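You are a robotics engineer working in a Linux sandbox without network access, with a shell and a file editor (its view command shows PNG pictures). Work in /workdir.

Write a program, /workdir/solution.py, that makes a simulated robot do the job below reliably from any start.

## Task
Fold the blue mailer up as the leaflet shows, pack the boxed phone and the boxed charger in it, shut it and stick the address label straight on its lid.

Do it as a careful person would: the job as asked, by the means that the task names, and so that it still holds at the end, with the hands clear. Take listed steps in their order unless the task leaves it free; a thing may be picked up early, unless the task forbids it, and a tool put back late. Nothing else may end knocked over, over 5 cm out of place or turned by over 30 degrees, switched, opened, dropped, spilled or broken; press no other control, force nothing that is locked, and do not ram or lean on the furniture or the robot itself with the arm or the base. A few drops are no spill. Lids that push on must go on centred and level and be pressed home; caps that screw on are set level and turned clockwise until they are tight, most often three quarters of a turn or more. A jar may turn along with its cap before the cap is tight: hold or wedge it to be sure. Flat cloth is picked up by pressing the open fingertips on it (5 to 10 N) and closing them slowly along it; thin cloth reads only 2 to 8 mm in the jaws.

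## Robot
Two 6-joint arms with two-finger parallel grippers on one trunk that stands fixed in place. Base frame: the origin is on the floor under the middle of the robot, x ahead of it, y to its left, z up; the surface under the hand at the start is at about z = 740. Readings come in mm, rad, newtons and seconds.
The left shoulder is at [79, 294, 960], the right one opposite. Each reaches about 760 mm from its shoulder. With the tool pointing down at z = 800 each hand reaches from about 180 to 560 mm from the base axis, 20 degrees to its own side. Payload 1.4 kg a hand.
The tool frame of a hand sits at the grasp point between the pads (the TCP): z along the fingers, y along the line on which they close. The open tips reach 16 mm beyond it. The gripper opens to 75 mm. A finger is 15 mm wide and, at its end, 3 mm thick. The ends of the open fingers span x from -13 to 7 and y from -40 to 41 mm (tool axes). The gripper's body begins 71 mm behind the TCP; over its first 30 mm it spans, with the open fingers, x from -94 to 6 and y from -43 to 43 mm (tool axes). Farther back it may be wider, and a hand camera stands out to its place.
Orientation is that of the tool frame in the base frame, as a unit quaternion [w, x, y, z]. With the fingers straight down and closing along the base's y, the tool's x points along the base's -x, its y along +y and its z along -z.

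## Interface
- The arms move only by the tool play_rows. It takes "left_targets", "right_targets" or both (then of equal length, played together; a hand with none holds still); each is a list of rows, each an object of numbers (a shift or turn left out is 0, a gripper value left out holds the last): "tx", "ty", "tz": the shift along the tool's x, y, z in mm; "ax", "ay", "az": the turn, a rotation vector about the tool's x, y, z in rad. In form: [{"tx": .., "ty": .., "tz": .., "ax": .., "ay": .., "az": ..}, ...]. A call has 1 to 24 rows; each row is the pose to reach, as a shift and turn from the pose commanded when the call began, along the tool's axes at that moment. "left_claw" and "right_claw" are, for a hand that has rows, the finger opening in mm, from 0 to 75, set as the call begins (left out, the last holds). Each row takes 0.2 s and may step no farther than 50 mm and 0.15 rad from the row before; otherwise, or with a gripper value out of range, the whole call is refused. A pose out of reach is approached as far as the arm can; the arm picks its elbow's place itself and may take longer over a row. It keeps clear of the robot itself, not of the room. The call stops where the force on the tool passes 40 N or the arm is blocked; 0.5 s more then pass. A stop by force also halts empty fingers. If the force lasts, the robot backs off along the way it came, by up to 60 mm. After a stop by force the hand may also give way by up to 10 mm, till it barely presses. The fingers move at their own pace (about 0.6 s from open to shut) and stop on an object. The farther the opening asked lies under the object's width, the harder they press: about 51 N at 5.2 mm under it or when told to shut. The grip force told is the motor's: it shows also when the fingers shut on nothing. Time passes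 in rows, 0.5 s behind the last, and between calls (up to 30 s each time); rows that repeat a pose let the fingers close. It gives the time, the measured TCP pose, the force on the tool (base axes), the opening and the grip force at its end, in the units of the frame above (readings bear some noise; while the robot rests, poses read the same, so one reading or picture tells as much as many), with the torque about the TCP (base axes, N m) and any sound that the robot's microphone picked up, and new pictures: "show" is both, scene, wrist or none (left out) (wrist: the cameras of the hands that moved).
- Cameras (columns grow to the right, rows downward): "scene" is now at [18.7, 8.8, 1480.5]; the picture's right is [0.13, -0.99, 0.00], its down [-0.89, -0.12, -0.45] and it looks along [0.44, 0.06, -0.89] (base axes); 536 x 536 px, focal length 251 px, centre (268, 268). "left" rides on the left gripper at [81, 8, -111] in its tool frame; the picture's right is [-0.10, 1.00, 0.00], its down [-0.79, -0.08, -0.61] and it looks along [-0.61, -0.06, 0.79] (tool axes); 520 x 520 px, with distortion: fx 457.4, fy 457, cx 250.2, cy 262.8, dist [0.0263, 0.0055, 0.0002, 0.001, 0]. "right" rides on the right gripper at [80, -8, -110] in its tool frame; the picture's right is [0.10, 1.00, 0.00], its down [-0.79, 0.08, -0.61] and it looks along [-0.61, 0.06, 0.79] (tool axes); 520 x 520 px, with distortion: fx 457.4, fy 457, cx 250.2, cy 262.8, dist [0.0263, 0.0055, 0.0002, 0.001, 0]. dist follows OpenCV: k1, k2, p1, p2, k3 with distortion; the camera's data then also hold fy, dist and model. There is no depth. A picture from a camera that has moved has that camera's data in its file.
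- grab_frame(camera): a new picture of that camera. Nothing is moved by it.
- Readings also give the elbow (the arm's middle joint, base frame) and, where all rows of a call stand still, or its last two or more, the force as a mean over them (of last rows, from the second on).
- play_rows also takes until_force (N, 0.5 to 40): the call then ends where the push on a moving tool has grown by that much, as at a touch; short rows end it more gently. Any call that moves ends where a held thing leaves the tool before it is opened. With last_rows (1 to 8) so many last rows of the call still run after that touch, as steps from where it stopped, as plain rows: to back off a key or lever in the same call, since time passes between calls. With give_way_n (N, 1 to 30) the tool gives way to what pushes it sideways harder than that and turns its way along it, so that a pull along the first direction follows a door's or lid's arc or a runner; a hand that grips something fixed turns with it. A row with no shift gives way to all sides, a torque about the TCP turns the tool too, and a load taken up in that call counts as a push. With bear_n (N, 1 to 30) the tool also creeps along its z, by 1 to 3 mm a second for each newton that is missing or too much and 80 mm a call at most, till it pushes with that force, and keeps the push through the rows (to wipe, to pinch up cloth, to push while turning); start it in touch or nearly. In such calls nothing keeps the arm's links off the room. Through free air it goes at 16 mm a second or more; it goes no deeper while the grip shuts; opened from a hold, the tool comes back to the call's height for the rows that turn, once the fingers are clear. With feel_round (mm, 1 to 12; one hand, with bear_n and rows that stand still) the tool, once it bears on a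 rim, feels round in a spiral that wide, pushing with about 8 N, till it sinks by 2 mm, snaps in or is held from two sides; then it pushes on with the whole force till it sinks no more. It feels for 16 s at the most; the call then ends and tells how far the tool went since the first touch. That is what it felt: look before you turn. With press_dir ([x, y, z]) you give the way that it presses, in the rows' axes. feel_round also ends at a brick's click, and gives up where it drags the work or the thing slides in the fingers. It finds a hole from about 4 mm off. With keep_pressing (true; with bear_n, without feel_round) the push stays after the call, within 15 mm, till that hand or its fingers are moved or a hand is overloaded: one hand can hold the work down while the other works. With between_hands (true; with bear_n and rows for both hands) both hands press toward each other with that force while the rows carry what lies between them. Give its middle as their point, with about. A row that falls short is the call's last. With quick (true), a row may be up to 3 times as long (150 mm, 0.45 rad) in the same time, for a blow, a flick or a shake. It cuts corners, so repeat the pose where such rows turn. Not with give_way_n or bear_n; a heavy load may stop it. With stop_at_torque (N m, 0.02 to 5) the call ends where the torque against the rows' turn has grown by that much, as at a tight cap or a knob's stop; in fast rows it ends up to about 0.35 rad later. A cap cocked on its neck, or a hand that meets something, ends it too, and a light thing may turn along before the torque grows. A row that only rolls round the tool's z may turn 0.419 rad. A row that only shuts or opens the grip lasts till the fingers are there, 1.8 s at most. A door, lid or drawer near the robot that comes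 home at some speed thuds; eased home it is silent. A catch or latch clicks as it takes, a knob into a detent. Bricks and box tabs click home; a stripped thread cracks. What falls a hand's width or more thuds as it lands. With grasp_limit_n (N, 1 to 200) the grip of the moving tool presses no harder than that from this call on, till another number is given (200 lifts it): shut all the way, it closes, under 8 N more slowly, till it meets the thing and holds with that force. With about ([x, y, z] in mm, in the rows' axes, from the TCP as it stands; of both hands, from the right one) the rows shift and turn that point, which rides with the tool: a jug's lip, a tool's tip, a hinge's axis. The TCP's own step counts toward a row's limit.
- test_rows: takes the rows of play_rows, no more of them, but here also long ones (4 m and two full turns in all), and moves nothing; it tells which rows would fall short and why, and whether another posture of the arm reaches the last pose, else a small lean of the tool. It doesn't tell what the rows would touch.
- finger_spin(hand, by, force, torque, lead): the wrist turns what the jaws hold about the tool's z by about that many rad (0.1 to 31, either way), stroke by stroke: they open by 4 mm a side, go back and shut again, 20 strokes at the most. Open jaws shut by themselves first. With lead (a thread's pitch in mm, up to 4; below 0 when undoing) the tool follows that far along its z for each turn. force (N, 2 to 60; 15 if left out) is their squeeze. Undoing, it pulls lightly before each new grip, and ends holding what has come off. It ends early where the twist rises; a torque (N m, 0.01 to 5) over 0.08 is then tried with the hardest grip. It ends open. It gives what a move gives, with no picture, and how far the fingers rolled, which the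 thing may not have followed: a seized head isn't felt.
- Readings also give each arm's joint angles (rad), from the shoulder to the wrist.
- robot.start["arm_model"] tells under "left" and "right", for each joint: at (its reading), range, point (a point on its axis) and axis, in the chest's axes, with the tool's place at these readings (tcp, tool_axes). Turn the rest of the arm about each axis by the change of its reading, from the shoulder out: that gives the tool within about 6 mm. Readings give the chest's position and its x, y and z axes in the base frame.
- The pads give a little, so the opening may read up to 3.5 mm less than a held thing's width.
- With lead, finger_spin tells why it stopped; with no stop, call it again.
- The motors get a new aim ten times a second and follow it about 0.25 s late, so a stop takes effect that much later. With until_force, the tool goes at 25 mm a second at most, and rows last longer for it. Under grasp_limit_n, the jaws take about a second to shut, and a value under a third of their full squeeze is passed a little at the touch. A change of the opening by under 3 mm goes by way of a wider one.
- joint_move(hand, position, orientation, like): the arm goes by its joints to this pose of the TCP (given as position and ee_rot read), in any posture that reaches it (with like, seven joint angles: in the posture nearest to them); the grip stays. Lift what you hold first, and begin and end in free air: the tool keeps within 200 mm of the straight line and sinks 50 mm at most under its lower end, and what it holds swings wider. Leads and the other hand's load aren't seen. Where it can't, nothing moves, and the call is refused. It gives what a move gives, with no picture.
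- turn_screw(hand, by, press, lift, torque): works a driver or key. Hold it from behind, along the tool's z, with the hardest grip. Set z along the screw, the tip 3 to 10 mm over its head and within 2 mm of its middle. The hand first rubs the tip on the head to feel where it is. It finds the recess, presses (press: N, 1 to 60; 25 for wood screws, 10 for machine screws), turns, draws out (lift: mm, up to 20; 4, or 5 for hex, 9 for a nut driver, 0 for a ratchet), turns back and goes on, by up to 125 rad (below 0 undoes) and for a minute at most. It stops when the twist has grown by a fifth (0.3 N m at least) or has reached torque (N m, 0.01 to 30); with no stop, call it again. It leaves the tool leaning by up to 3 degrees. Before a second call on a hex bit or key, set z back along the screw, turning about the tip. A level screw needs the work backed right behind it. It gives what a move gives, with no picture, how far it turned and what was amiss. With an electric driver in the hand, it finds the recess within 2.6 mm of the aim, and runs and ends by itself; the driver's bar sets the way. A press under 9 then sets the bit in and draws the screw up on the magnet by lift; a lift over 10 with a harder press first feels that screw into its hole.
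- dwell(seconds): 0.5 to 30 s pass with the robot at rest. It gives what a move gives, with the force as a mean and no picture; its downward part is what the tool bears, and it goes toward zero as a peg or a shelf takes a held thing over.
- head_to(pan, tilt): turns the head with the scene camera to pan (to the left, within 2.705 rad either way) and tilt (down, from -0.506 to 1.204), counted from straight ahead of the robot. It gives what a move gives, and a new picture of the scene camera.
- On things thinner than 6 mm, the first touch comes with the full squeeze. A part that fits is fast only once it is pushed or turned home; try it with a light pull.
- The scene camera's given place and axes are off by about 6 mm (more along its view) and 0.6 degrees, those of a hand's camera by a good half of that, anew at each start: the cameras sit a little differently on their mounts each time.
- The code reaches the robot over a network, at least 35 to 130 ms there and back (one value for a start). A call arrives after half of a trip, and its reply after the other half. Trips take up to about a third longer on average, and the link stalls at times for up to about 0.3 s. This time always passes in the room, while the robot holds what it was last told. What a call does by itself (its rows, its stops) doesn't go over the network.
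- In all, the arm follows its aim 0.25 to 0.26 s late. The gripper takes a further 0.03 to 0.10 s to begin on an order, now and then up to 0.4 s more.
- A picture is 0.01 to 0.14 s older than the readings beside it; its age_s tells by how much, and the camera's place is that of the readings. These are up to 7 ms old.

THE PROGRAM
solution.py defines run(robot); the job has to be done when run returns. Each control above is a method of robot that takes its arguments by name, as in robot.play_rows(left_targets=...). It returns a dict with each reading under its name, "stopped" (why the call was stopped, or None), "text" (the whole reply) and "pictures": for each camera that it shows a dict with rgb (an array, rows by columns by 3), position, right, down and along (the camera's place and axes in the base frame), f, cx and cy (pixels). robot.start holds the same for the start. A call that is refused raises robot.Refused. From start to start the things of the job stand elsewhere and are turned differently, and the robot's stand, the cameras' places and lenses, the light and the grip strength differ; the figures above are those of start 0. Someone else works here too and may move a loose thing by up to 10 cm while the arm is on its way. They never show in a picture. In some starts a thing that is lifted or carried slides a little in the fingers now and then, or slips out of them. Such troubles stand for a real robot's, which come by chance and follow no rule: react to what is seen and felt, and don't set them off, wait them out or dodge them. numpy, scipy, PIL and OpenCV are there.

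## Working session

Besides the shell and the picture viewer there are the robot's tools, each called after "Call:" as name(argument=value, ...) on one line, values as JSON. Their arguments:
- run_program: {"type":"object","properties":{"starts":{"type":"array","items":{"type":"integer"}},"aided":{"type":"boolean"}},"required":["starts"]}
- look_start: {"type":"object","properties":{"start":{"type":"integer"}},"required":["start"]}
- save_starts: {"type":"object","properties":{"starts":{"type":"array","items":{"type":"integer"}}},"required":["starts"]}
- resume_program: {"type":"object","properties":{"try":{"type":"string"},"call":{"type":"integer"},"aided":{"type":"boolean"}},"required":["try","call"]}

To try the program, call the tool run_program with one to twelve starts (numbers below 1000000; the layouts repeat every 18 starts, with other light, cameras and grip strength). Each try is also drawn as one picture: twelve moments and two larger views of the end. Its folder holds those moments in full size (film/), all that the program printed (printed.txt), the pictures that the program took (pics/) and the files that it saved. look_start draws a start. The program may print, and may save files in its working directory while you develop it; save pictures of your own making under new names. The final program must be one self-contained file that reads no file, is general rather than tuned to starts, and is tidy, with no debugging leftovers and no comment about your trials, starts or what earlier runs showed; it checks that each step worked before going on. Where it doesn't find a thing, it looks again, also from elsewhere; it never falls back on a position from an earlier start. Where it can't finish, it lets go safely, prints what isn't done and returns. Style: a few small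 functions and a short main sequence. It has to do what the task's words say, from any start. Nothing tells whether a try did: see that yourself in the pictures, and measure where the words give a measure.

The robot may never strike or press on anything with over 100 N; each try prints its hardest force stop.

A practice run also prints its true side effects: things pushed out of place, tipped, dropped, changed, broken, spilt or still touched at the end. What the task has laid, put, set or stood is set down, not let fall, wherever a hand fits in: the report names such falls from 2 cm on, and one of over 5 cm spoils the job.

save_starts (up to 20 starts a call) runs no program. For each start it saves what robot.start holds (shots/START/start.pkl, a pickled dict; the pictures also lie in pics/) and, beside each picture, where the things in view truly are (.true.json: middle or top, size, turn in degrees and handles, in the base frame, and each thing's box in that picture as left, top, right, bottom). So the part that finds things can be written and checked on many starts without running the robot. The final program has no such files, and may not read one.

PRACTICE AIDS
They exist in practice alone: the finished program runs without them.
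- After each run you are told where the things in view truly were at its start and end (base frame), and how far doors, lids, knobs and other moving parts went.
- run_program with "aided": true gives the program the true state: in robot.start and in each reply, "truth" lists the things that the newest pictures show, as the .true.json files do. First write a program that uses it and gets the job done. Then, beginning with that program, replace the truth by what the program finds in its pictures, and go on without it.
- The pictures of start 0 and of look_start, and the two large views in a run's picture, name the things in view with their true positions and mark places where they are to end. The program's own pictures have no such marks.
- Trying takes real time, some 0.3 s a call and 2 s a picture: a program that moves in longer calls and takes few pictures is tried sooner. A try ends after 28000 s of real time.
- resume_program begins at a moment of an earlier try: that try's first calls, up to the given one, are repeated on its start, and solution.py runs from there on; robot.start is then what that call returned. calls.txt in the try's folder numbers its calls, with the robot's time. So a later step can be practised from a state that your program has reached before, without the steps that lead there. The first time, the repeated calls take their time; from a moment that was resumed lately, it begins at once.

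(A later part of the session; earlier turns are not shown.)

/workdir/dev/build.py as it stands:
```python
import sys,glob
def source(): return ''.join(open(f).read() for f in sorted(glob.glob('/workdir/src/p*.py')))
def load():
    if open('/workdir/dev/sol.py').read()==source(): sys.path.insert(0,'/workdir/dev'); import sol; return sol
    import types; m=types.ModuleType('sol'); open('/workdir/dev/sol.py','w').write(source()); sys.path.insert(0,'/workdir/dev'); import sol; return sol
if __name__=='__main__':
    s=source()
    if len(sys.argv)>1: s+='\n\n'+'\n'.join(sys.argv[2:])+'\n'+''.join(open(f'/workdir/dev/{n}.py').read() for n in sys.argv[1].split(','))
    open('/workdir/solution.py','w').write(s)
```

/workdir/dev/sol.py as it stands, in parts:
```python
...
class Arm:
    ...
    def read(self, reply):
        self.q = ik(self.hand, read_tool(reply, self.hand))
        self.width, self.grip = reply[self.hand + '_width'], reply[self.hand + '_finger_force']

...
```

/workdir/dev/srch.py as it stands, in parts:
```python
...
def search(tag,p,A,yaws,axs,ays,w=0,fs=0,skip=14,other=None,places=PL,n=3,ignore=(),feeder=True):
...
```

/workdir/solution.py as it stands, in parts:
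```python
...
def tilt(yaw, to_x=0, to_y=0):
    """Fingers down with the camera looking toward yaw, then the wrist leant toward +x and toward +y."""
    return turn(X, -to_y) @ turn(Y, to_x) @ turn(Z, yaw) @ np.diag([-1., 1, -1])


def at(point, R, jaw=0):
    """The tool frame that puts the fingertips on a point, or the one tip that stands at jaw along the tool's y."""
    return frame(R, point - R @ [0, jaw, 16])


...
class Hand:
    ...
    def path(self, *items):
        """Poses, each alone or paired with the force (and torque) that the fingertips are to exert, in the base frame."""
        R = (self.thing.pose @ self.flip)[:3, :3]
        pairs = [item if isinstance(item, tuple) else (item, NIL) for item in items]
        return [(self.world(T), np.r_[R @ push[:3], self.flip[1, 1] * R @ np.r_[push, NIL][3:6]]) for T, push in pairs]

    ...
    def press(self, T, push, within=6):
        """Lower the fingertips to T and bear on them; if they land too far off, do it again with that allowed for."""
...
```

```bash
cd /workdir; cat > /tmp/t.py <<'E'
import re,glob
for f in sorted(glob.glob('runs/10[12]_*/log.txt')):
    L=open(f).read().split('\n')
    for key,h,st in (('lt','l',9),('rt','r',10)):
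        out=[];on=False
        for l in L:
            m=re.search(key+r'=(-?\d+)',l)
            if l.startswith(f'=== {st} '): on=True; continue
            if not on or not m: continue
            if 'fold_side/press' in l and f' {h} [' in l: p=re.search(r'\[([^\]]*)\]',l)[1].split(); last=f'P({abs(float(p[1])):.0f},{float(p[2]):.0f}){m[1]}'; out=[last]
            elif 'fold_side/lift' in l and f' {h} [' in l: out.append('L'+m[1])
            elif l.startswith('=== '): out.append(m[1])
        print(f[5:17],key,' '.join(out))
E
python3 /tmp/t.py
```

```text
101_start145 lt P(90,67)83 L84 84 84 83 83 82 82 82 82 82 82
101_start145 rt P(90,68)87 L87 87 87 87 87 87 87 87 87 87
101_start148 lt P(89,65)87 L87 87 87 87 87 86 85 95 95 95 95
101_start148 rt P(93,64)85 L85 85 85 85 84 83 83 82 82 82
101_start149 lt P(92,66)87 L88 88 88 88 88 87 86 86 90
101_start149 rt P(94,65)86 L86 86 86 86 85 85 84 84
101_start150 lt P(92,66)85 L86 86 86 86 86 84 84 94 94 94 94
101_start150 rt P(93,65)89 L90 90 89 89 88 87 86 85 85 85
101_start151 lt P(91,66)89 L89 89 89 89 89 88 87 87 87
101_start151 rt P(91,66)90 L90 90 90 90 90 90 90 91
101_start152 lt 
101_start152 rt 
101_start153 lt 
101_start153 rt 
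101_start154 lt P(93,65)88 L88 88 88 88 88 87 87 87 88
101_start154 rt P(93,64)83 L84 84 84 84 83 82 82 81
101_start157 lt P(91,66)90 L90 90 89 89 89 89 89 89 89 89 89
101_start157 rt P(92,65)88 L90 90 90 90 90 90 90 89 89 89
101_start159 lt P(90,68)88 L88 88 88 88 88 88 88 89 94 94 94
101_start159 rt P(90,64)88 L88 88 88 88 88 88 87 86 86 85
101_start160 lt P(91,65)88 L88 88 88 88 88 86 86 86 86 86 86
101_start160 rt P(89,65)83 L85 85 85 85 83 83 82 82 82 81
101_start167 lt P(90,65)90 L90 90 89 89 89 89 89 89 90
101_start167 rt P(92,65)89 L90 90 89 89 89 89 89 95
102_start163 lt P(92,66)86 L87 87 87 87 87 86 86 87 87 87 86
102_start163 rt P(92,68)85 L85 85 85 85 85 84 84 83 83 82
102_start164 lt P(90,67)88 L88 88 88 88 88 88 88 88 88 88 88
102_start164 rt P(92,67)86 L86 86 86 86 84 84 83 82 82 82
102_start166 lt 
102_start166 rt 
102_start168 lt P(91,67)84 L85 85 84 84 84 83 83 83 83 83 83
102_start168 rt P(90,66)85 L85 85 85 85 85 85 85 85 85 85
102_start169 lt P(92,64)90 L90 90 90 90 90 90 90 90 89 89 89
102_start169 rt P(91,67)90 L90 90 90 90 90 90 90 90 90 90
102_start170 lt P(92,63)80 L80 80 80 80 80 80 80 90 92 92 92
102_start170 rt P(90,66)81 L82 82 81 81 81 81 80 80 80 79
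102_start171 lt P(91,67)87 L87 87 86 86 86 84 84 84 84 84 83
102_start171 rt P(92,70)88 L87 87 87 87 86 86 86 86 86 86
102_start172 lt P(90,67)89 L89 89 89 89 89 89 88 91 91 91 91
102_start172 rt P(89,65)86 L86 86 86 86 85 84 84 83 83 83
102_start174 lt P(91,67)89 L89 89 89 89 89 89 89 89 90 90 89
102_start174 rt P(91,65)86 L87 87 87 87 87 86 85 85 85 84
102_start176 lt P(90,68)86 L86 86 85 85 85 85 85 85 85 85 84
102_start176 rt P(90,65)86 L87 87 87 87 87 87 87 86 86 86
102_start177 lt P(90,68)88 L88 88 88 88 88 88 88 88 88 88 88
102_start177 rt P(92,64)84 L84 84 84 84 82 82 81 80 80 80
102_start185 lt P(92,66)88 L88 88 88 88 88 88 88 88 88 88 88
102_start185 rt P(93,66)87 L87 87 87 87 87 87 86 85 85 84
```

```bash
cd /workdir; cat > /tmp/e.py <<'E'
import sys
sys.path.insert(0,'/workdir/dev'); from sub import sub
sub(4,"T = at([-14, 90, 68], tilt(0, -20))","T = at([-14, 88, 68], tilt(0, -20))")
sub(4,"hand.press(T, -22 * Z, within=9)","hand.press(T, -24 * Z, within=9)")
E
python3 /tmp/e.py; python3 dev/build.py; python3 -c "import ast;ast.parse(open('solution.py').read())"; wc solution.py; tail -3 solution.py; cp solution.py keep/plain_112.py; rm -rf /tmp/src_112; cp -r src /tmp/src_112
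```

```text
 1917 13017 95180 solution.py
        print(f"Not done: {', '.join(what for what, *_ in steps)} ({trouble}).")
        with suppress(Trouble, robot.Refused):
            let_go(cell)
```

Call:
run_program(starts=[222,223,224,225,226,227,228,229,230,231,232,233])

```text
start 222: the program ran to its end; ended at 1481 s after 772 calls; force stops 2, the hardest at 40 N; side effects: none; picture: runs/112_start222/film.png
truly, at the start (base frame, mm): blue mailer middle [364.0, 65.0, 741.0], turned -57.0 degrees; boxed phone middle [240.0, -214.0, 749.0], turned -38.0 degrees; blue mailer inside top [367.0, 67.0, 743.0], turned -57.0 degrees; boxed charger middle [351.0, -260.0, 750.0], turned 174.0 degrees; address label middle [397.0, 407.0, 815.0], turned -68.0 degrees; blue mailer left back ear middle [371.0, 203.0, 741.0], turned to 0.0 degrees (shut 90.0, open 0.0); blue mailer left outer wall middle [296.0, 169.0, 741.0], turned to -0.0 degrees (shut 90.0, open 0.0); blue mailer left wall top middle [277.0, 199.0, 741.0], turned to -0.0 degrees (shut 90.0, open 0.0); blue mailer back wall middle [434.0, 110.0, 741.0], turned to -0.0 degrees (shut 90.0, open 0.0); blue mailer left lid wing middle [444.0, 242.0, 741.0], turned to 0.0 degrees (shut 90.0, open 0.0); blue mailer left inner wall middle [258.0, 227.0, 741.0], turned to -0.0 degrees (shut 90.0, open 0.0); blue mailer left front ear middle [234.0, 114.0, 741.0], turned to -0.0 degrees (shut 90.0, open 0.0); blue mailer lid middle [502.0, 154.0, 741.0], turned to -0.0 degrees (shut 90.0, open 0.0); blue mailer right front ear middle [357.0, -74.0, 741.0], turned to -0.0 degrees (shut 90.0, open 0.0); blue mailer front wall middle [295.0, 19.0, 741.0], turned to 0.0 degrees (shut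 90.0, open 0.0); blue mailer right outer wall middle [432.0, -40.0, 741.0], turned to -0.0 degrees (shut 90.0, open 0.0)
truly, at the end (base frame, mm): blue mailer middle [358.0, 61.0, 741.0], turned -93.0 degrees; address label middle [357.0, 40.0, 805.0], turned -93.0 degrees; blue mailer left wall top middle [363.0, 151.0, 805.0], turned to 88.4 degrees (shut 90.0, open 0.0); blue mailer left front ear middle [331.0, 152.0, 774.0], turned to 89.4 degrees (shut 90.0, open 0.0); blue mailer left outer wall middle [363.0, 154.0, 773.0], turned to 89.6 degrees (shut 90.0, open 0.0); blue mailer left lid wing middle [364.0, 143.0, 779.0], turned to 89.2 degrees (shut 90.0, open 0.0); blue mailer left inner wall middle [363.0, 147.0, 774.0], turned to 90.9 degrees (shut 90.0, open 0.0); label feeder middle [437.0, 423.0, 777.0], turned -68.0 degrees; blue mailer lid middle [359.0, 61.0, 802.0], turned to 91.4 degrees (shut 90.0, open 0.0); blue mailer front wall middle [303.0, 63.0, 773.0], turned to 83.4 degrees (shut 90.0, open 0.0); blue mailer tuck flap middle [309.0, 63.0, 772.0], turned to 88.0 degrees (shut 90.0, open 0.0); blue mailer right wall top middle [354.0, -30.0, 805.0], turned to 88.3 degrees (shut 90.0, open 0.0); blue mailer right front ear middle [321.0, -28.0, 774.0], turned to 89.4 degrees (shut 90.0, open 0.0); blue mailer right outer wall middle [353.0, -33.0, 773.0], turned to 89.6 degrees (shut 90.0, open 0.0); blue mailer right inner wall middle [354.0, -26.0, 774.0], turned to 91.1 degrees (shut 90.0, open 0.0); blue mailer back wall middle [409.0, 58.0, 773.0], turned to 91.2 degrees (shut 90.0, open 0.0)
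truly, parts that move: blue mailer left back ear turns from 90 (shut) to 0 (open) degrees: 0 at the start, -26.7 to 172 on the way, 89.5 at the end; blue mailer left outer wall turns from 90 (shut) to 0 (open) degrees: -0 at the start, -0 to 91.8 on the way, 89.6 at the end; blue mailer left wall top turns from 90 (shut) to 0 (open) degrees: -0 at the start, -1.6 to 90.7 on the way, 88.4 at the end; blue mailer back wall turns from 90 (shut) to 0 (open) degrees: -0 at the start, -0.4 to 148 on the way, 91.2 at the end; blue mailer left lid wing turns from 90 (shut) to 0 (open) degrees: 0 at the start, 0 to 172 on the way, 89.2 at the end; blue mailer left inner wall turns from 90 (shut) to 0 (open) degrees: -0 at the start, -0.1 to 109.1 on the way, 90.9 at the end; blue mailer left front ear turns from 90 (shut) to 0 (open) degrees: -0 at the start, -23.3 to 172 on the way, 89.4 at the end; blue mailer lid turns from 90 (shut) to 0 (open) degrees: -0 at the start, -10.8 to 91.5 on the way, 91.4 at the end

start 223: the program ran to its end; ended at 1431 s after 755 calls; force stops 1, the hardest at 40 N; side effects: none; picture: runs/112_start223/film.png
truly, at the start (base frame, mm): blue mailer middle [420.0, 10.0, 741.0], turned -79.0 degrees; boxed phone middle [402.0, -365.0, 749.0], turned 33.0 degrees; blue mailer inside top [424.0, 11.0, 743.0], turned -79.0 degrees; boxed charger middle [501.0, -314.0, 750.0], turned -18.0 degrees; address label middle [353.0, 388.0, 815.0], turned -109.0 degrees; blue mailer left front ear middle [320.0, 106.0, 741.0], turned to -0.0 degrees (shut 90.0, open 0.0); blue mailer right front ear middle [361.0, -116.0, 741.0], turned to -0.0 degrees (shut 90.0, open 0.0); blue mailer left outer wall middle [398.0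, 133.0, 741.0], turned to -0.0 degrees (shut 90.0, open 0.0); blue mailer left wall top middle [391.0, 167.0, 741.0], turned to -0.0 degrees (shut 90.0, open 0.0); blue mailer right inner wall middle [456.0, -181.0, 741.0], turned to -0.0 degrees (shut 90.0, open 0.0); blue mailer right wall top middle [450.0, -147.0, 741.0], turned to -0.0 degrees (shut 90.0, open 0.0); blue mailer left inner wall middle [385.0, 200.0, 741.0], turned to -0.0 degrees (shut 90.0, open 0.0); blue mailer front wall middle [339.0, -5.0, 741.0], turned to 0.0 degrees (shut 90.0, open 0.0); blue mailer right outer wall middle [443.0, -113.0, 741.0], turned to -0.0 degrees (shut 90.0, open 0.0); blue mailer left back ear middle [480.0, 136.0, 741.0], turned to 0.0 degrees (shut 90.0, open 0.0); blue mailer right back ear middle [521.0, -86.0, 741.0], turned to 0.0 degrees (shut 90.0, open 0.0)
truly, at the end (base frame, mm): blue mailer middle [370.0, 10.0, 741.0], turned -113.0 degrees; address label middle [363.0, -4.0, 805.0], turned -114.0 degrees; label feeder middle [393.0, 373.0, 777.0], turned -109.0 degrees; blue mailer right wall top middle [334.0, -73.0, 805.0], turned to 88.6 degrees (shut 90.0, open 0.0); blue mailer left wall top middle [406.0, 93.0, 805.0], turned to 89.9 degrees (shut 90.0, open 0.0); blue mailer left front ear middle [376.0, 105.0, 774.0], turned to 89.4 degrees (shut 90.0, open 0.0); blue mailer right outer wall middle [333.0, -76.0, 773.0], turned to 89.6 degrees (shut 90.0, open 0.0); blue mailer right lid wing middle [338.0, -66.0, 779.0], turned to 89.1 degrees (shut 90.0, open 0.0); blue mailer right front ear middle [304.0, -60.0, 774.0], turned to 89.4 degrees (shut 90.0, open 0.0); blue mailer right inner wall middle [336.0, -69.0, 774.0], turned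 to 90.8 degrees (shut 90.0, open 0.0); blue mailer left outer wall middle [407.0, 96.0, 773.0], turned to 89.6 degrees (shut 90.0, open 0.0); blue mailer left lid wing middle [404.0, 85.0, 779.0], turned to 89.0 degrees (shut 90.0, open 0.0); blue mailer left inner wall middle [404.0, 89.0, 774.0], turned to 89.5 degrees (shut 90.0, open 0.0); blue mailer front wall middle [319.0, 32.0, 773.0], turned to 83.5 degrees (shut 90.0, open 0.0); blue mailer tuck flap middle [325.0, 29.0, 772.0], turned to 88.0 degrees (shut 90.0, open 0.0); blue mailer lid middle [370.0, 10.0, 802.0], turned to 91.4 degrees (shut 90.0, open 0.0)
truly, parts that move: blue mailer left front ear turns from 90 (shut) to 0 (open) degrees: -0 at the start, -23.9 to 172 on the way, 89.4 at the end; blue mailer right front ear turns from 90 (shut) to 0 (open) degrees: -0 at the start, -23.9 to 172 on the way, 89.4 at the end; blue mailer left outer wall turns from 90 (shut) to 0 (open) degrees: -0 at the start, -0 to 91.8 on the way, 89.6 at the end; blue mailer left wall top turns from 90 (shut) to 0 (open) degrees: -0 at the start, -0.9 to 91.7 on the way, 89.9 at the end; blue mailer right inner wall turns from 90 (shut) to 0 (open) degrees: -0 at the start, -0.2 to 109 on the way, 90.8 at the end; blue mailer right wall top turns from 90 (shut) to 0 (open) degrees: -0 at the start, -0.7 to 91.8 on the way, 88.6 at the end; blue mailer left inner wall turns from 90 (shut) to 0 (open) degrees: -0 at the start, -0.1 to 109.3 on the way, 89.5 at the end; blue mailer front wall turns from 90 (shut) to 0 (open) degrees: 0 at the start, 0 to 148 on the way, 83.5 at the end

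start 224: the program ran to its end; ended at 1526 s after 796 calls; force stops 0; side effects: none; picture: runs/112_start224/film.png
truly, at the start (base frame, mm): blue mailer middle [440.0, 92.0, 741.0], turned -70.0 degrees; boxed phone middle [627.0, -104.0, 749.0], turned -108.0 degrees; blue mailer inside top [443.0, 93.0, 743.0], turned -70.0 degrees; boxed charger middle [430.0, -237.0, 750.0], turned 1.0 degrees; address label middle [416.0, 495.0, 815.0], turned -69.0 degrees; blue mailer left front ear middle [324.0, 169.0, 741.0], turned to -0.0 degrees (shut 90.0, open 0.0); blue mailer left wall top middle [385.0, 242.0, 741.0], turned to 0.0 degrees (shut 90.0, open 0.0); blue mailer left outer wall middle [397.0, 209.0, 741.0], turned to 0.0 degrees (shut 90.0, open 0.0); blue mailer left inner wall middle [373.0, 274.0, 741.0], turned to 0.0 degrees (shut 90.0, open 0.0); blue mailer left back ear middle [478.0, 225.0, 741.0], turned to 0.0 degrees (shut 90.0, open 0.0); blue mailer front wall middle [362.0, 63.0, 742.0], turned to 0.0 degrees (shut 90.0, open 0.0); blue mailer right front ear middle [402.0, -42.0, 742.0], turned to -0.0 degrees (shut 90.0, open 0.0); blue mailer back wall middle [518.0, 120.0, 741.0], turned to 0.0 degrees (shut 90.0, open 0.0); blue mailer left lid wing middle [558.0, 247.0, 741.0], turned to 0.0 degrees (shut 90.0, open 0.0); blue mailer right outer wall middle [482.0, -26.0, 742.0], turned to -0.0 degrees (shut 90.0, open 0.0); blue mailer right wall top middle [494.0, -59.0, 742.0], turned to -0.0 degrees (shut 90.0, open 0.0)
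truly, at the end (base frame, mm): blue mailer middle [369.0, 42.0, 741.0], turned -95.0 degrees; address label middle [366.0, 23.0, 805.0], turned -95.0 degrees; blue mailer left wall top middle [377.0, 132.0, 805.0], turned to 84.5 degrees (shut 90.0, open 0.0); blue mailer left front ear middle [345.0, 135.0, 774.0], turned to 89.4 degrees (shut 90.0, open 0.0); blue mailer left outer wall middle [378.0, 136.0, 773.0], turned to 89.6 degrees (shut 90.0, open 0.0); blue mailer left lid wing middle [378.0, 124.0, 779.0], turned to 89.1 degrees (shut 90.0, open 0.0); blue mailer left inner wall middle [377.0, 128.0, 775.0], turned to 94.9 degrees (shut 90.0, open 0.0); blue mailer right wall top middle [360.0, -47.0, 805.0], turned to 86.5 degrees (shut 90.0, open 0.0); blue mailer lid middle [369.0, 42.0, 802.0], turned to 91.4 degrees (shut 90.0, open 0.0); blue mailer front wall middle [313.0, 48.0, 772.0], turned to 82.9 degrees (shut 90.0, open 0.0); blue mailer tuck flap middle [320.0, 47.0, 772.0], turned to 88.0 degrees (shut 90.0, open 0.0); blue mailer right front ear middle [327.0, -44.0, 774.0], turned to 89.7 degrees (shut 90.0, open 0.0); blue mailer right outer wall middle [360.0, -51.0, 773.0], turned to 89.6 degrees (shut 90.0, open 0.0); blue mailer right lid wing middle [362.0, -40.0, 779.0], turned to 89.1 degrees (shut 90.0, open 0.0); blue mailer right inner wall middle [360.0, -44.0, 774.0], turned to 92.8 degrees (shut 90.0, open 0.0); label feeder middle [456.0, 510.0, 777.0], turned -69.0 degrees
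truly, parts that move: blue mailer left front ear turns from 90 (shut) to 0 (open) degrees: -0 at the start, -21.5 to 172 on the way, 89.4 at the end; blue mailer left wall top turns from 90 (shut) to 0 (open) degrees: 0 at the start, -1.6 to 90.1 on the way, 84.5 at the end; blue mailer left outer wall turns from 90 (shut) to 0 (open) degrees: 0 at the start, 0 to 91.3 on the way, 89.6 at the end; blue mailer left inner wall turns from 90 (shut) to 0 (open) degrees: 0 at the start, -0.1 to 106.4 on the way, 94.9 at the end; blue mailer left back ear turns from 90 (shut) to 0 (open) degrees: 0 at the start, -29.3 to 169.7 on the way, 89.5 at the end; blue mailer front wall turns from 90 (shut) to 0 (open) degrees: 0 at the start, 0 to 146.7 on the way, 82.9 at the end; blue mailer right front ear turns from 90 (shut) to 0 (open) degrees: -0 at the start, -21.5 to 172 on the way, 89.7 at the end; blue mailer back wall turns from 90 (shut) to 0 (open) degrees: 0 at the start, -0.4 to 149 on the way, 91.2 at the end

start 225: the program ran to its end; ended at 1406 s after 783 calls; force stops 1, the hardest at 40 N; side effects: none; picture: runs/112_start225/film.png
truly, at the start (base frame, mm): blue mailer middle [317.0, 37.0, 741.0], turned -120.0 degrees; boxed phone middle [257.0, -281.0, 749.0], turned -20.0 degrees; blue mailer inside top [320.0, 35.0, 743.0], turned -120.0 degrees; boxed charger middle [465.0, -353.0, 750.0], turned 142.0 degrees; address label middle [405.0, 331.0, 815.0], turned -70.0 degrees; blue mailer front wall middle [245.0, 79.0, 741.0], turned to 0.0 degrees (shut 90.0, open 0.0); blue mailer left outer wall middle [379.0, 145.0, 741.0], turned to -0.0 degrees (shut 90.0, open 0.0); blue mailer left front ear middle [303.0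, 176.0, 741.0], turned to -0.0 degrees (shut 90.0, open 0.0); blue mailer back wall middle [388.0, -5.0, 741.0], turned to -0.0 degrees (shut 90.0, open 0.0); blue mailer left wall top middle [397.0, 175.0, 741.0], turned to -0.0 degrees (shut 90.0, open 0.0); blue mailer left back ear middle [444.0, 93.0, 741.0], turned to 0.0 degrees (shut 90.0, open 0.0); blue mailer left inner wall middle [414.0, 205.0, 741.0], turned to -0.0 degrees (shut 90.0, open 0.0); blue mailer right front ear middle [189.0, -19.0, 741.0], turned to -0.0 degrees (shut 90.0, open 0.0); blue mailer right outer wall middle [254.0, -71.0, 741.0], turned to -0.0 degrees (shut 90.0, open 0.0); blue mailer right back ear middle [330.0, -101.0, 741.0], turned to 0.0 degrees (shut 90.0, open 0.0); blue mailer right inner wall middle [219.0, -130.0, 741.0], turned to -0.0 degrees (shut 90.0, open 0.0)
truly, at the end (base frame, mm): blue mailer middle [379.0, 14.0, 741.0], turned -89.0 degrees; address label middle [380.0, -7.0, 805.0], turned -89.0 degrees; blue mailer left wall top middle [378.0, 104.0, 804.0], turned to 92.4 degrees (shut 90.0, open 0.0); label feeder middle [445.0, 346.0, 777.0], turned -70.0 degrees; blue mailer left front ear middle [346.0, 104.0, 774.0], turned to 89.4 degrees (shut 90.0, open 0.0); blue mailer left outer wall middle [378.0, 108.0, 773.0], turned to 89.6 degrees (shut 90.0, open 0.0); blue mailer left lid wing middle [379.0, 97.0, 779.0], turned to 89.0 degrees (shut 90.0, open 0.0); blue mailer left inner wall middle [378.0, 101.0, 774.0], turned to 86.9 degrees (shut 90.0, open 0.0); blue mailer right wall top middle [381.0, -76.0, 805.0], turned to 86.7 degrees (shut 90.0, open 0.0); blue mailer right front ear middle [349.0, -76.0, 774.0], turned to 89.4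 degrees (shut 90.0, open 0.0); blue mailer right outer wall middle [381.0, -79.0, 773.0], turned to 89.6 degrees (shut 90.0, open 0.0); blue mailer right lid wing middle [382.0, -68.0, 779.0], turned to 89.1 degrees (shut 90.0, open 0.0); blue mailer right inner wall middle [381.0, -72.0, 774.0], turned to 92.6 degrees (shut 90.0, open 0.0); blue mailer lid middle [380.0, 14.0, 802.0], turned to 91.4 degrees (shut 90.0, open 0.0); blue mailer front wall middle [325.0, 13.0, 773.0], turned to 84.3 degrees (shut 90.0, open 0.0); blue mailer tuck flap middle [330.0, 13.0, 772.0], turned to 88.0 degrees (shut 90.0, open 0.0)
truly, parts that move: blue mailer front wall turns from 90 (shut) to 0 (open) degrees: 0 at the start, 0 to 147.9 on the way, 84.3 at the end; blue mailer left outer wall turns from 90 (shut) to 0 (open) degrees: -0 at the start, -0.1 to 92.2 on the way, 89.6 at the end; blue mailer left front ear turns from 90 (shut) to 0 (open) degrees: -0 at the start, -23.5 to 172 on the way, 89.4 at the end; blue mailer back wall turns from 90 (shut) to 0 (open) degrees: -0 at the start, -0.2 to 147.8 on the way, 91.2 at the end; blue mailer left wall top turns from 90 (shut) to 0 (open) degrees: -0 at the start, -1.1 to 92.5 on the way, 92.4 at the end; blue mailer left back ear turns from 90 (shut) to 0 (open) degrees: 0 at the start, -25.7 to 172 on the way, 90 at the end; blue mailer left inner wall turns from 90 (shut) to 0 (open) degrees: -0 at the start, -0 to 109 on the way, 86.9 at the end; blue mailer right front ear turns from 90 (shut) to 0 (open) degrees: -0 at the start, -23.5 to 172 on the way, 89.4 at the end

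start 226: the program ran to its end; ended at 1512 s after 795 calls; force stops 0; side effects: none; picture: runs/112_start226/film.png
truly, at the start (base frame, mm): blue mailer middle [416.0, 26.0, 741.0], turned -72.0 degrees; boxed phone middle [413.0, -379.0, 749.0], turned -5.0 degrees; blue mailer inside top [420.0, 27.0, 743.0], turned -72.0 degrees; boxed charger middle [514.0, -248.0, 750.0], turned -82.0 degrees; address label middle [425.0, 374.0, 815.0], turned -102.0 degrees; blue mailer left front ear middle [303.0, 107.0, 741.0], turned to -0.0 degrees (shut 90.0, open 0.0); blue mailer right front ear middle [374.0, -107.0, 741.0], turned to -0.0 degrees (shut 90.0, open 0.0); blue mailer left outer wall middle [377.0, 144.0, 741.0], turned to -0.0 degrees (shut 90.0, open 0.0); blue mailer left wall top middle [366.0, 177.0, 741.0], turned to -0.0 degrees (shut 90.0, open 0.0); blue mailer left inner wall middle [355.0, 210.0, 741.0], turned to -0.0 degrees (shut 90.0, open 0.0); blue mailer right wall top middle [466.0, -126.0, 741.0], turned to -0.0 degrees (shut 90.0, open 0.0); blue mailer right inner wall middle [477.0, -158.0, 741.0], turned to -0.0 degrees (shut 90.0, open 0.0); blue mailer right outer wall middle [455.0, -93.0, 741.0], turned to -0.0 degrees (shut 90.0, open 0.0); blue mailer front wall middle [337.0, 0.0, 741.0], turned to 0.0 degrees (shut 90.0, open 0.0); blue mailer left back ear middle [458.0, 158.0, 741.0], turned to 0.0 degrees (shut 90.0, open 0.0); blue mailer right back ear middle [529.0, -55.0, 741.0], turned to 0.0 degrees (shut 90.0, open 0.0)
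truly, at the end (base frame, mm): blue mailer middle [373.0, 14.0, 741.0], turned -87.0 degrees; boxed phone middle [370.0, 8.0, 752.0], turned -177.0 degrees; address label middle [373.0, -5.0, 805.0], turned -87.0 degrees; blue mailer left wall top middle [368.0, 104.0, 805.0], turned to 89.0 degrees (shut 90.0, open 0.0); blue mailer left front ear middle [335.0, 102.0, 774.0], turned to 89.4 degrees (shut 90.0, open 0.0); blue mailer right wall top middle [378.0, -76.0, 805.0], turned to 88.9 degrees (shut 90.0, open 0.0); blue mailer left outer wall middle [367.0, 108.0, 773.0], turned to 89.6 degrees (shut 90.0, open 0.0); label feeder middle [467.0, 365.0, 777.0], turned -102.0 degrees; blue mailer left lid wing middle [370.0, 95.0, 779.0], turned to 92.0 degrees (shut 90.0, open 0.0); blue mailer right front ear middle [345.0, -78.0, 774.0], turned to 89.4 degrees (shut 90.0, open 0.0); blue mailer right outer wall middle [378.0, -79.0, 773.0], turned to 89.6 degrees (shut 90.0, open 0.0); blue mailer right inner wall middle [377.0, -72.0, 774.0], turned to 90.4 degrees (shut 90.0, open 0.0); blue mailer right lid wing middle [379.0, -67.0, 779.0], turned to 91.6 degrees (shut 90.0, open 0.0); blue mailer lid middle [373.0, 14.0, 802.0], turned to 91.4 degrees (shut 90.0, open 0.0); blue mailer front wall middle [318.0, 11.0, 773.0], turned to 83.4 degrees (shut 90.0, open 0.0); blue mailer tuck flap middle [324.0, 12.0, 772.0], turned to 88.0 degrees (shut 90.0, open 0.0)
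truly, parts that move: blue mailer left front ear turns from 90 (shut) to 0 (open) degrees: -0 at the start, -22.6 to 172 on the way, 89.4 at the end; blue mailer right front ear turns from 90 (shut) to 0 (open) degrees: -0 at the start, -22.6 to 172 on the way, 89.4 at the end; blue mailer left outer wall turns from 90 (shut) to 0 (open) degrees: -0 at the start, -0.1 to 91.7 on the way, 89.6 at the end; blue mailer left wall top turns from 90 (shut) to 0 (open) degrees: -0 at the start, -1.2 to 91.3 on the way, 89 at the end; blue mailer left inner wall turns from 90 (shut) to 0 (open) degrees: -0 at the start, -0 to 103.9 on the way, 90.3 at the end; blue mailer right wall top turns from 90 (shut) to 0 (open) degrees: -0 at the start, -1.6 to 90.8 on the way, 88.9 at the end; blue mailer right inner wall turns from 90 (shut) to 0 (open) degrees: -0 at the start, -0.1 to 110.6 on the way, 90.4 at the end; blue mailer right outer wall turns from 90 (shut) to 0 (open) degrees: -0 at the start, -0.7 to 91.9 on the way, 89.6 at the end

start 227: the program ran to its end; ended at 1504 s after 802 calls; force stops 0; side effects: none; picture: runs/112_start227/film.png
truly, at the start (base frame, mm): blue mailer middle [371.0, 120.0, 741.0], turned -117.0 degrees; boxed phone middle [282.0, -300.0, 749.0], turned 60.0 degrees; blue mailer inside top [374.0, 118.0, 743.0], turned -117.0 degrees; boxed charger middle [437.0, -247.0, 750.0], turned 45.0 degrees; address label middle [394.0, 444.0, 815.0], turned -105.0 degrees; blue mailer front wall middle [297.0, 158.0, 741.0], turned to 0.0 degrees (shut 90.0, open 0.0); blue mailer right inner wall middle [282.0, -52.0, 741.0], turned to -0.0 degrees (shut 90.0, open 0.0); blue mailer left front ear middle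 [350.0, 257.0, 741.0], turned to -0.0 degrees (shut 90.0, open 0.0); blue mailer right wall top middle [297.0, -22.0, 741.0], turned to -0.0 degrees (shut 90.0, open 0.0); blue mailer left outer wall middle [428.0, 231.0, 741.0], turned to -0.0 degrees (shut 90.0, open 0.0); blue mailer right outer wall middle [313.0, 9.0, 741.0], turned to -0.0 degrees (shut 90.0, open 0.0); blue mailer right back ear middle [391.0, -18.0, 741.0], turned to 0.0 degrees (shut 90.0, open 0.0); blue mailer back wall middle [445.0, 82.0, 741.0], turned to -0.0 degrees (shut 90.0, open 0.0); blue mailer left wall top middle [444.0, 262.0, 741.0], turned to -0.0 degrees (shut 90.0, open 0.0); blue mailer left back ear middle [495.0, 182.0, 741.0], turned to 0.0 degrees (shut 90.0, open 0.0); blue mailer right front ear middle [247.0, 57.0, 741.0], turned to -0.0 degrees (shut 90.0, open 0.0)
truly, at the end (base frame, mm): blue mailer middle [364.0, 43.0, 741.0], turned -111.0 degrees; address label middle [348.0, 26.0, 804.0], turned -108.0 degrees; blue mailer left wall top middle [397.0, 127.0, 805.0], turned to 89.6 degrees (shut 90.0, open 0.0); blue mailer left front ear middle [366.0, 139.0, 774.0], turned to 89.4 degrees (shut 90.0, open 0.0); blue mailer left lid wing middle [395.0, 119.0, 779.0], turned to 89.1 degrees (shut 90.0, open 0.0); blue mailer left outer wall middle [398.0, 130.0, 773.0], turned to 89.6 degrees (shut 90.0, open 0.0); label feeder middle [435.0, 432.0, 777.0], turned -105.0 degrees; blue mailer left inner wall middle [395.0, 124.0, 774.0], turned to 89.8 degrees (shut 90.0, open 0.0); blue mailer right wall top middle [331.0, -41.0, 805.0], turned to 85.5 degrees (shut 90.0, open 0.0); blue mailer front wall middle [312.0, 63.0, 773.0], turned to 83.5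 degrees (shut 90.0, open 0.0); blue mailer tuck flap middle [318.0, 61.0, 772.0], turned to 88.0 degrees (shut 90.0, open 0.0); blue mailer lid middle [364.0, 43.0, 802.0], turned to 91.4 degrees (shut 90.0, open 0.0); blue mailer right outer wall middle [330.0, -44.0, 773.0], turned to 89.6 degrees (shut 90.0, open 0.0); blue mailer right inner wall middle [332.0, -37.0, 774.0], turned to 93.8 degrees (shut 90.0, open 0.0); blue mailer right front ear middle [301.0, -29.0, 774.0], turned to 89.4 degrees (shut 90.0, open 0.0); blue mailer back wall middle [411.0, 25.0, 773.0], turned to 91.2 degrees (shut 90.0, open 0.0)
truly, parts that move: blue mailer front wall turns from 90 (shut) to 0 (open) degrees: 0 at the start, 0 to 147.6 on the way, 83.5 at the end; blue mailer right inner wall turns from 90 (shut) to 0 (open) degrees: -0 at the start, -0.3 to 109.5 on the way, 93.8 at the end; blue mailer left front ear turns from 90 (shut) to 0 (open) degrees: -0 at the start, -23.1 to 172 on the way, 89.4 at the end; blue mailer right wall top turns from 90 (shut) to 0 (open) degrees: -0 at the start, -0.9 to 89.9 on the way, 85.5 at the end; blue mailer left outer wall turns from 90 (shut) to 0 (open) degrees: -0 at the start, -0 to 91.9 on the way, 89.6 at the end; blue mailer right outer wall turns from 90 (shut) to 0 (open) degrees: -0 at the start, -0.6 to 92 on the way, 89.6 at the end; blue mailer right back ear turns from 90 (shut) to 0 (open) degrees: 0 at the start, -26.7 to 171.9 on the way, 89.5 at the end; blue mailer back wall turns from 90 (shut) to 0 (open) degrees: -0 at the start, -0.4 to 147.8 on the way, 91.2 at the end

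start 228: the program ran to its end; ended at 1449 s after 775 calls; force stops 1, the hardest at 40 N; side effects: none; picture: runs/112_start228/film.png
truly, at the start (base frame, mm): blue mailer middle [390.0, 119.0, 741.0], turned -62.0 degrees; boxed phone middle [291.0, -231.0, 749.0], turned 127.0 degrees; blue mailer inside top [393.0, 121.0, 743.0], turned -62.0 degrees; boxed charger middle [499.0, -257.0, 750.0], turned -146.0 degrees; address label middle [327.0, 424.0, 815.0], turned -105.0 degrees; blue mailer right front ear middle [371.0, -19.0, 741.0], turned to -0.0 degrees (shut 90.0, open 0.0); blue mailer front wall middle [317.0, 80.0, 741.0], turned to 0.0 degrees (shut 90.0, open 0.0); blue mailer left front ear middle [265.0, 179.0, 741.0], turned to -0.0 degrees (shut 90.0, open 0.0); blue mailer right outer wall middle [449.0, 9.0, 741.0], turned to -0.0 degrees (shut 90.0, open 0.0); blue mailer right wall top middle [466.0, -22.0, 741.0], turned to -0.0 degrees (shut 90.0, open 0.0); blue mailer left outer wall middle [330.0, 229.0, 741.0], turned to -0.0 degrees (shut 90.0, open 0.0); blue mailer right inner wall middle [482.0, -52.0, 741.0], turned to -0.0 degrees (shut 90.0, open 0.0); blue mailer left wall top middle [314.0, 260.0, 741.0], turned to -0.0 degrees (shut 90.0, open 0.0); blue mailer left inner wall middle [298.0, 289.0, 741.0], turned to -0.0 degrees (shut 90.0, open 0.0); blue mailer left back ear middle [408.0, 257.0, 741.0], turned to 0.0 degrees (shut 90.0, open 0.0); blue mailer back wall middle [463.0, 158.0, 741.0], turned to -0.0 degrees (shut 90.0, open 0.0)
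truly, at the end (base frame, mm): blue mailer middle [371.0, 29.0, 741.0], turned -114.0 degrees; address label middle [361.0, 13.0, 804.0], turned -113.0 degrees; label feeder middle [368.0, 413.0, 777.0], turned -105.0 degrees; blue mailer left wall top middle [407.0, 112.0, 805.0], turned to 88.1 degrees (shut 90.0, open 0.0); blue mailer left front ear middle [378.0, 125.0, 774.0], turned to 89.4 degrees (shut 90.0, open 0.0); blue mailer right wall top middle [335.0, -54.0, 805.0], turned to 89.2 degrees (shut 90.0, open 0.0); blue mailer left outer wall middle [409.0, 115.0, 773.0], turned to 89.5 degrees (shut 90.0, open 0.0); blue mailer left lid wing middle [407.0, 103.0, 779.0], turned to 89.1 degrees (shut 90.0, open 0.0); blue mailer left inner wall middle [406.0, 108.0, 774.0], turned to 91.3 degrees (shut 90.0, open 0.0); blue mailer right outer wall middle [333.0, -57.0, 773.0], turned to 89.5 degrees (shut 90.0, open 0.0); blue mailer right lid wing middle [340.0, -48.0, 779.0], turned to 89.1 degrees (shut 90.0, open 0.0); blue mailer right inner wall middle [336.0, -50.0, 774.0], turned to 90.2 degrees (shut 90.0, open 0.0); blue mailer right front ear middle [305.0, -40.0, 774.0], turned to 89.4 degrees (shut 90.0, open 0.0); blue mailer front wall middle [320.0, 51.0, 773.0], turned to 83.4 degrees (shut 90.0, open 0.0); blue mailer tuck flap middle [327.0, 48.0, 772.0], turned to 86.4 degrees (shut 90.0, open 0.0); blue mailer lid middle [373.0, 28.0, 802.0], turned to 92.8 degrees (shut 90.0, open 0.0)
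truly, parts that move: blue mailer right front ear turns from 90 (shut) to 0 (open) degrees: -0 at the start, -24.1 to 172 on the way, 89.4 at the end; blue mailer front wall turns from 90 (shut) to 0 (open) degrees: 0 at the start, 0 to 148.2 on the way, 83.4 at the end; blue mailer left front ear turns from 90 (shut) to 0 (open) degrees: -0 at the start, -24.1 to 172 on the way, 89.4 at the end; blue mailer right outer wall turns from 90 (shut) to 0 (open) degrees: -0 at the start, -0.7 to 91.9 on the way, 89.5 at the end; blue mailer right wall top turns from 90 (shut) to 0 (open) degrees: -0 at the start, -0.3 to 90.8 on the way, 89.2 at the end; blue mailer left outer wall turns from 90 (shut) to 0 (open) degrees: -0 at the start, -0 to 92 on the way, 89.5 at the end; blue mailer right inner wall turns from 90 (shut) to 0 (open) degrees: -0 at the start, -0.3 to 111.2 on the way, 90.2 at the end; blue mailer left wall top turns from 90 (shut) to 0 (open) degrees: -0 at the start, -1.7 to 90.2 on the way, 88.1 at the end

start 229: the program ran to its end; ended at 1429 s after 764 calls; force stops 0; side effects: none; picture: runs/112_start229/film.png
truly, at the start (base frame, mm): blue mailer middle [410.0, 77.0, 741.0], turned -100.0 degrees; boxed phone middle [329.0, -210.0, 749.0], turned 108.0 degrees; blue mailer inside top [414.0, 76.0, 743.0], turned -100.0 degrees; boxed charger middle [478.0, -219.0, 750.0], turned -45.0 degrees; address label middle [366.0, 457.0, 815.0], turned -85.0 degrees; blue mailer left front ear middle [349.0, 202.0, 741.0], turned to -0.0 degrees (shut 90.0, open 0.0); blue mailer left outer wall middle [431.0, 200.0, 741.0], turned to -0.0 degrees (shut 90.0, open 0.0); blue mailer left wall top middle [437.0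, 234.0, 741.0], turned to -0.0 degrees (shut 90.0, open 0.0); blue mailer front wall middle [328.0, 91.0, 741.0], turned to 0.0 degrees (shut 90.0, open 0.0); blue mailer left inner wall middle [443.0, 268.0, 741.0], turned to -0.0 degrees (shut 90.0, open 0.0); blue mailer left back ear middle [509.0, 174.0, 741.0], turned to 0.0 degrees (shut 90.0, open 0.0); blue mailer back wall middle [492.0, 62.0, 741.0], turned to -0.0 degrees (shut 90.0, open 0.0); label feeder middle [409.0, 461.0, 777.0], turned -85.0 degrees; blue mailer right front ear middle [310.0, -20.0, 741.0], turned to -0.0 degrees (shut 90.0, open 0.0); blue mailer left lid wing middle [590.0, 152.0, 741.0], turned to 0.0 degrees (shut 90.0, open 0.0); blue mailer right outer wall middle [388.0, -46.0, 741.0], turned to -0.0 degrees (shut 90.0, open 0.0)
truly, at the end (base frame, mm): blue mailer middle [370.0, 64.0, 741.0], turned -109.0 degrees; address label middle [364.0, 47.0, 804.0], turned -109.0 degrees; blue mailer left wall top middle [398.0, 150.0, 805.0], turned to 86.1 degrees (shut 90.0, open 0.0); blue mailer left front ear middle [367.0, 160.0, 774.0], turned to 89.4 degrees (shut 90.0, open 0.0); blue mailer left lid wing middle [397.0, 142.0, 779.0], turned to 89.1 degrees (shut 90.0, open 0.0); blue mailer left outer wall middle [399.0, 153.0, 773.0], turned to 89.6 degrees (shut 90.0, open 0.0); blue mailer left inner wall middle [397.0, 146.0, 774.0], turned to 93.2 degrees (shut 90.0, open 0.0); blue mailer front wall middle [317.0, 82.0, 772.0], turned to 83.2 degrees (shut 90.0, open 0.0); label feeder middle [409.0, 461.0, 777.0], turned -85.0 degrees; blue mailer tuck flap middle [323.0, 80.0, 772.0], turned to 88.0 degrees (shut 90.0, open 0.0); blue mailer lid middle [370.0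, 64.0, 802.0], turned to 91.4 degrees (shut 90.0, open 0.0); blue mailer right wall top middle [341.0, -21.0, 805.0], turned to 88.1 degrees (shut 90.0, open 0.0); blue mailer right outer wall middle [340.0, -24.0, 773.0], turned to 89.6 degrees (shut 90.0, open 0.0); blue mailer right front ear middle [310.0, -11.0, 774.0], turned to 89.5 degrees (shut 90.0, open 0.0); blue mailer right inner wall middle [342.0, -18.0, 774.0], turned to 91.2 degrees (shut 90.0, open 0.0); blue mailer back wall middle [418.0, 48.0, 773.0], turned to 91.2 degrees (shut 90.0, open 0.0)
truly, parts that move: blue mailer left front ear turns from 90 (shut) to 0 (open) degrees: -0 at the start, -22.6 to 172 on the way, 89.4 at the end; blue mailer left outer wall turns from 90 (shut) to 0 (open) degrees: -0 at the start, -0.1 to 91.7 on the way, 89.6 at the end; blue mailer left wall top turns from 90 (shut) to 0 (open) degrees: -0 at the start, -0.7 to 89.4 on the way, 86.1 at the end; blue mailer front wall turns from 90 (shut) to 0 (open) degrees: 0 at the start, 0 to 147.5 on the way, 83.2 at the end; blue mailer left inner wall turns from 90 (shut) to 0 (open) degrees: -0 at the start, -0.1 to 109.2 on the way, 93.2 at the end; blue mailer left back ear turns from 90 (shut) to 0 (open) degrees: 0 at the start, -27.8 to 172 on the way, 89.5 at the end; blue mailer back wall turns from 90 (shut) to 0 (open) degrees: -0 at the start, -0.6 to 148.5 on the way, 91.2 at the end; blue mailer right front ear turns from 90 (shut) to 0 (open) degrees: -0 at the start, -22.6 to 172 on the way, 89.5 at the end

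start 230: the program ran to its end; ended at 1514 s after 796 calls; force stops 1, the hardest at 40 N; side effects: none; picture: runs/112_start230/film.png
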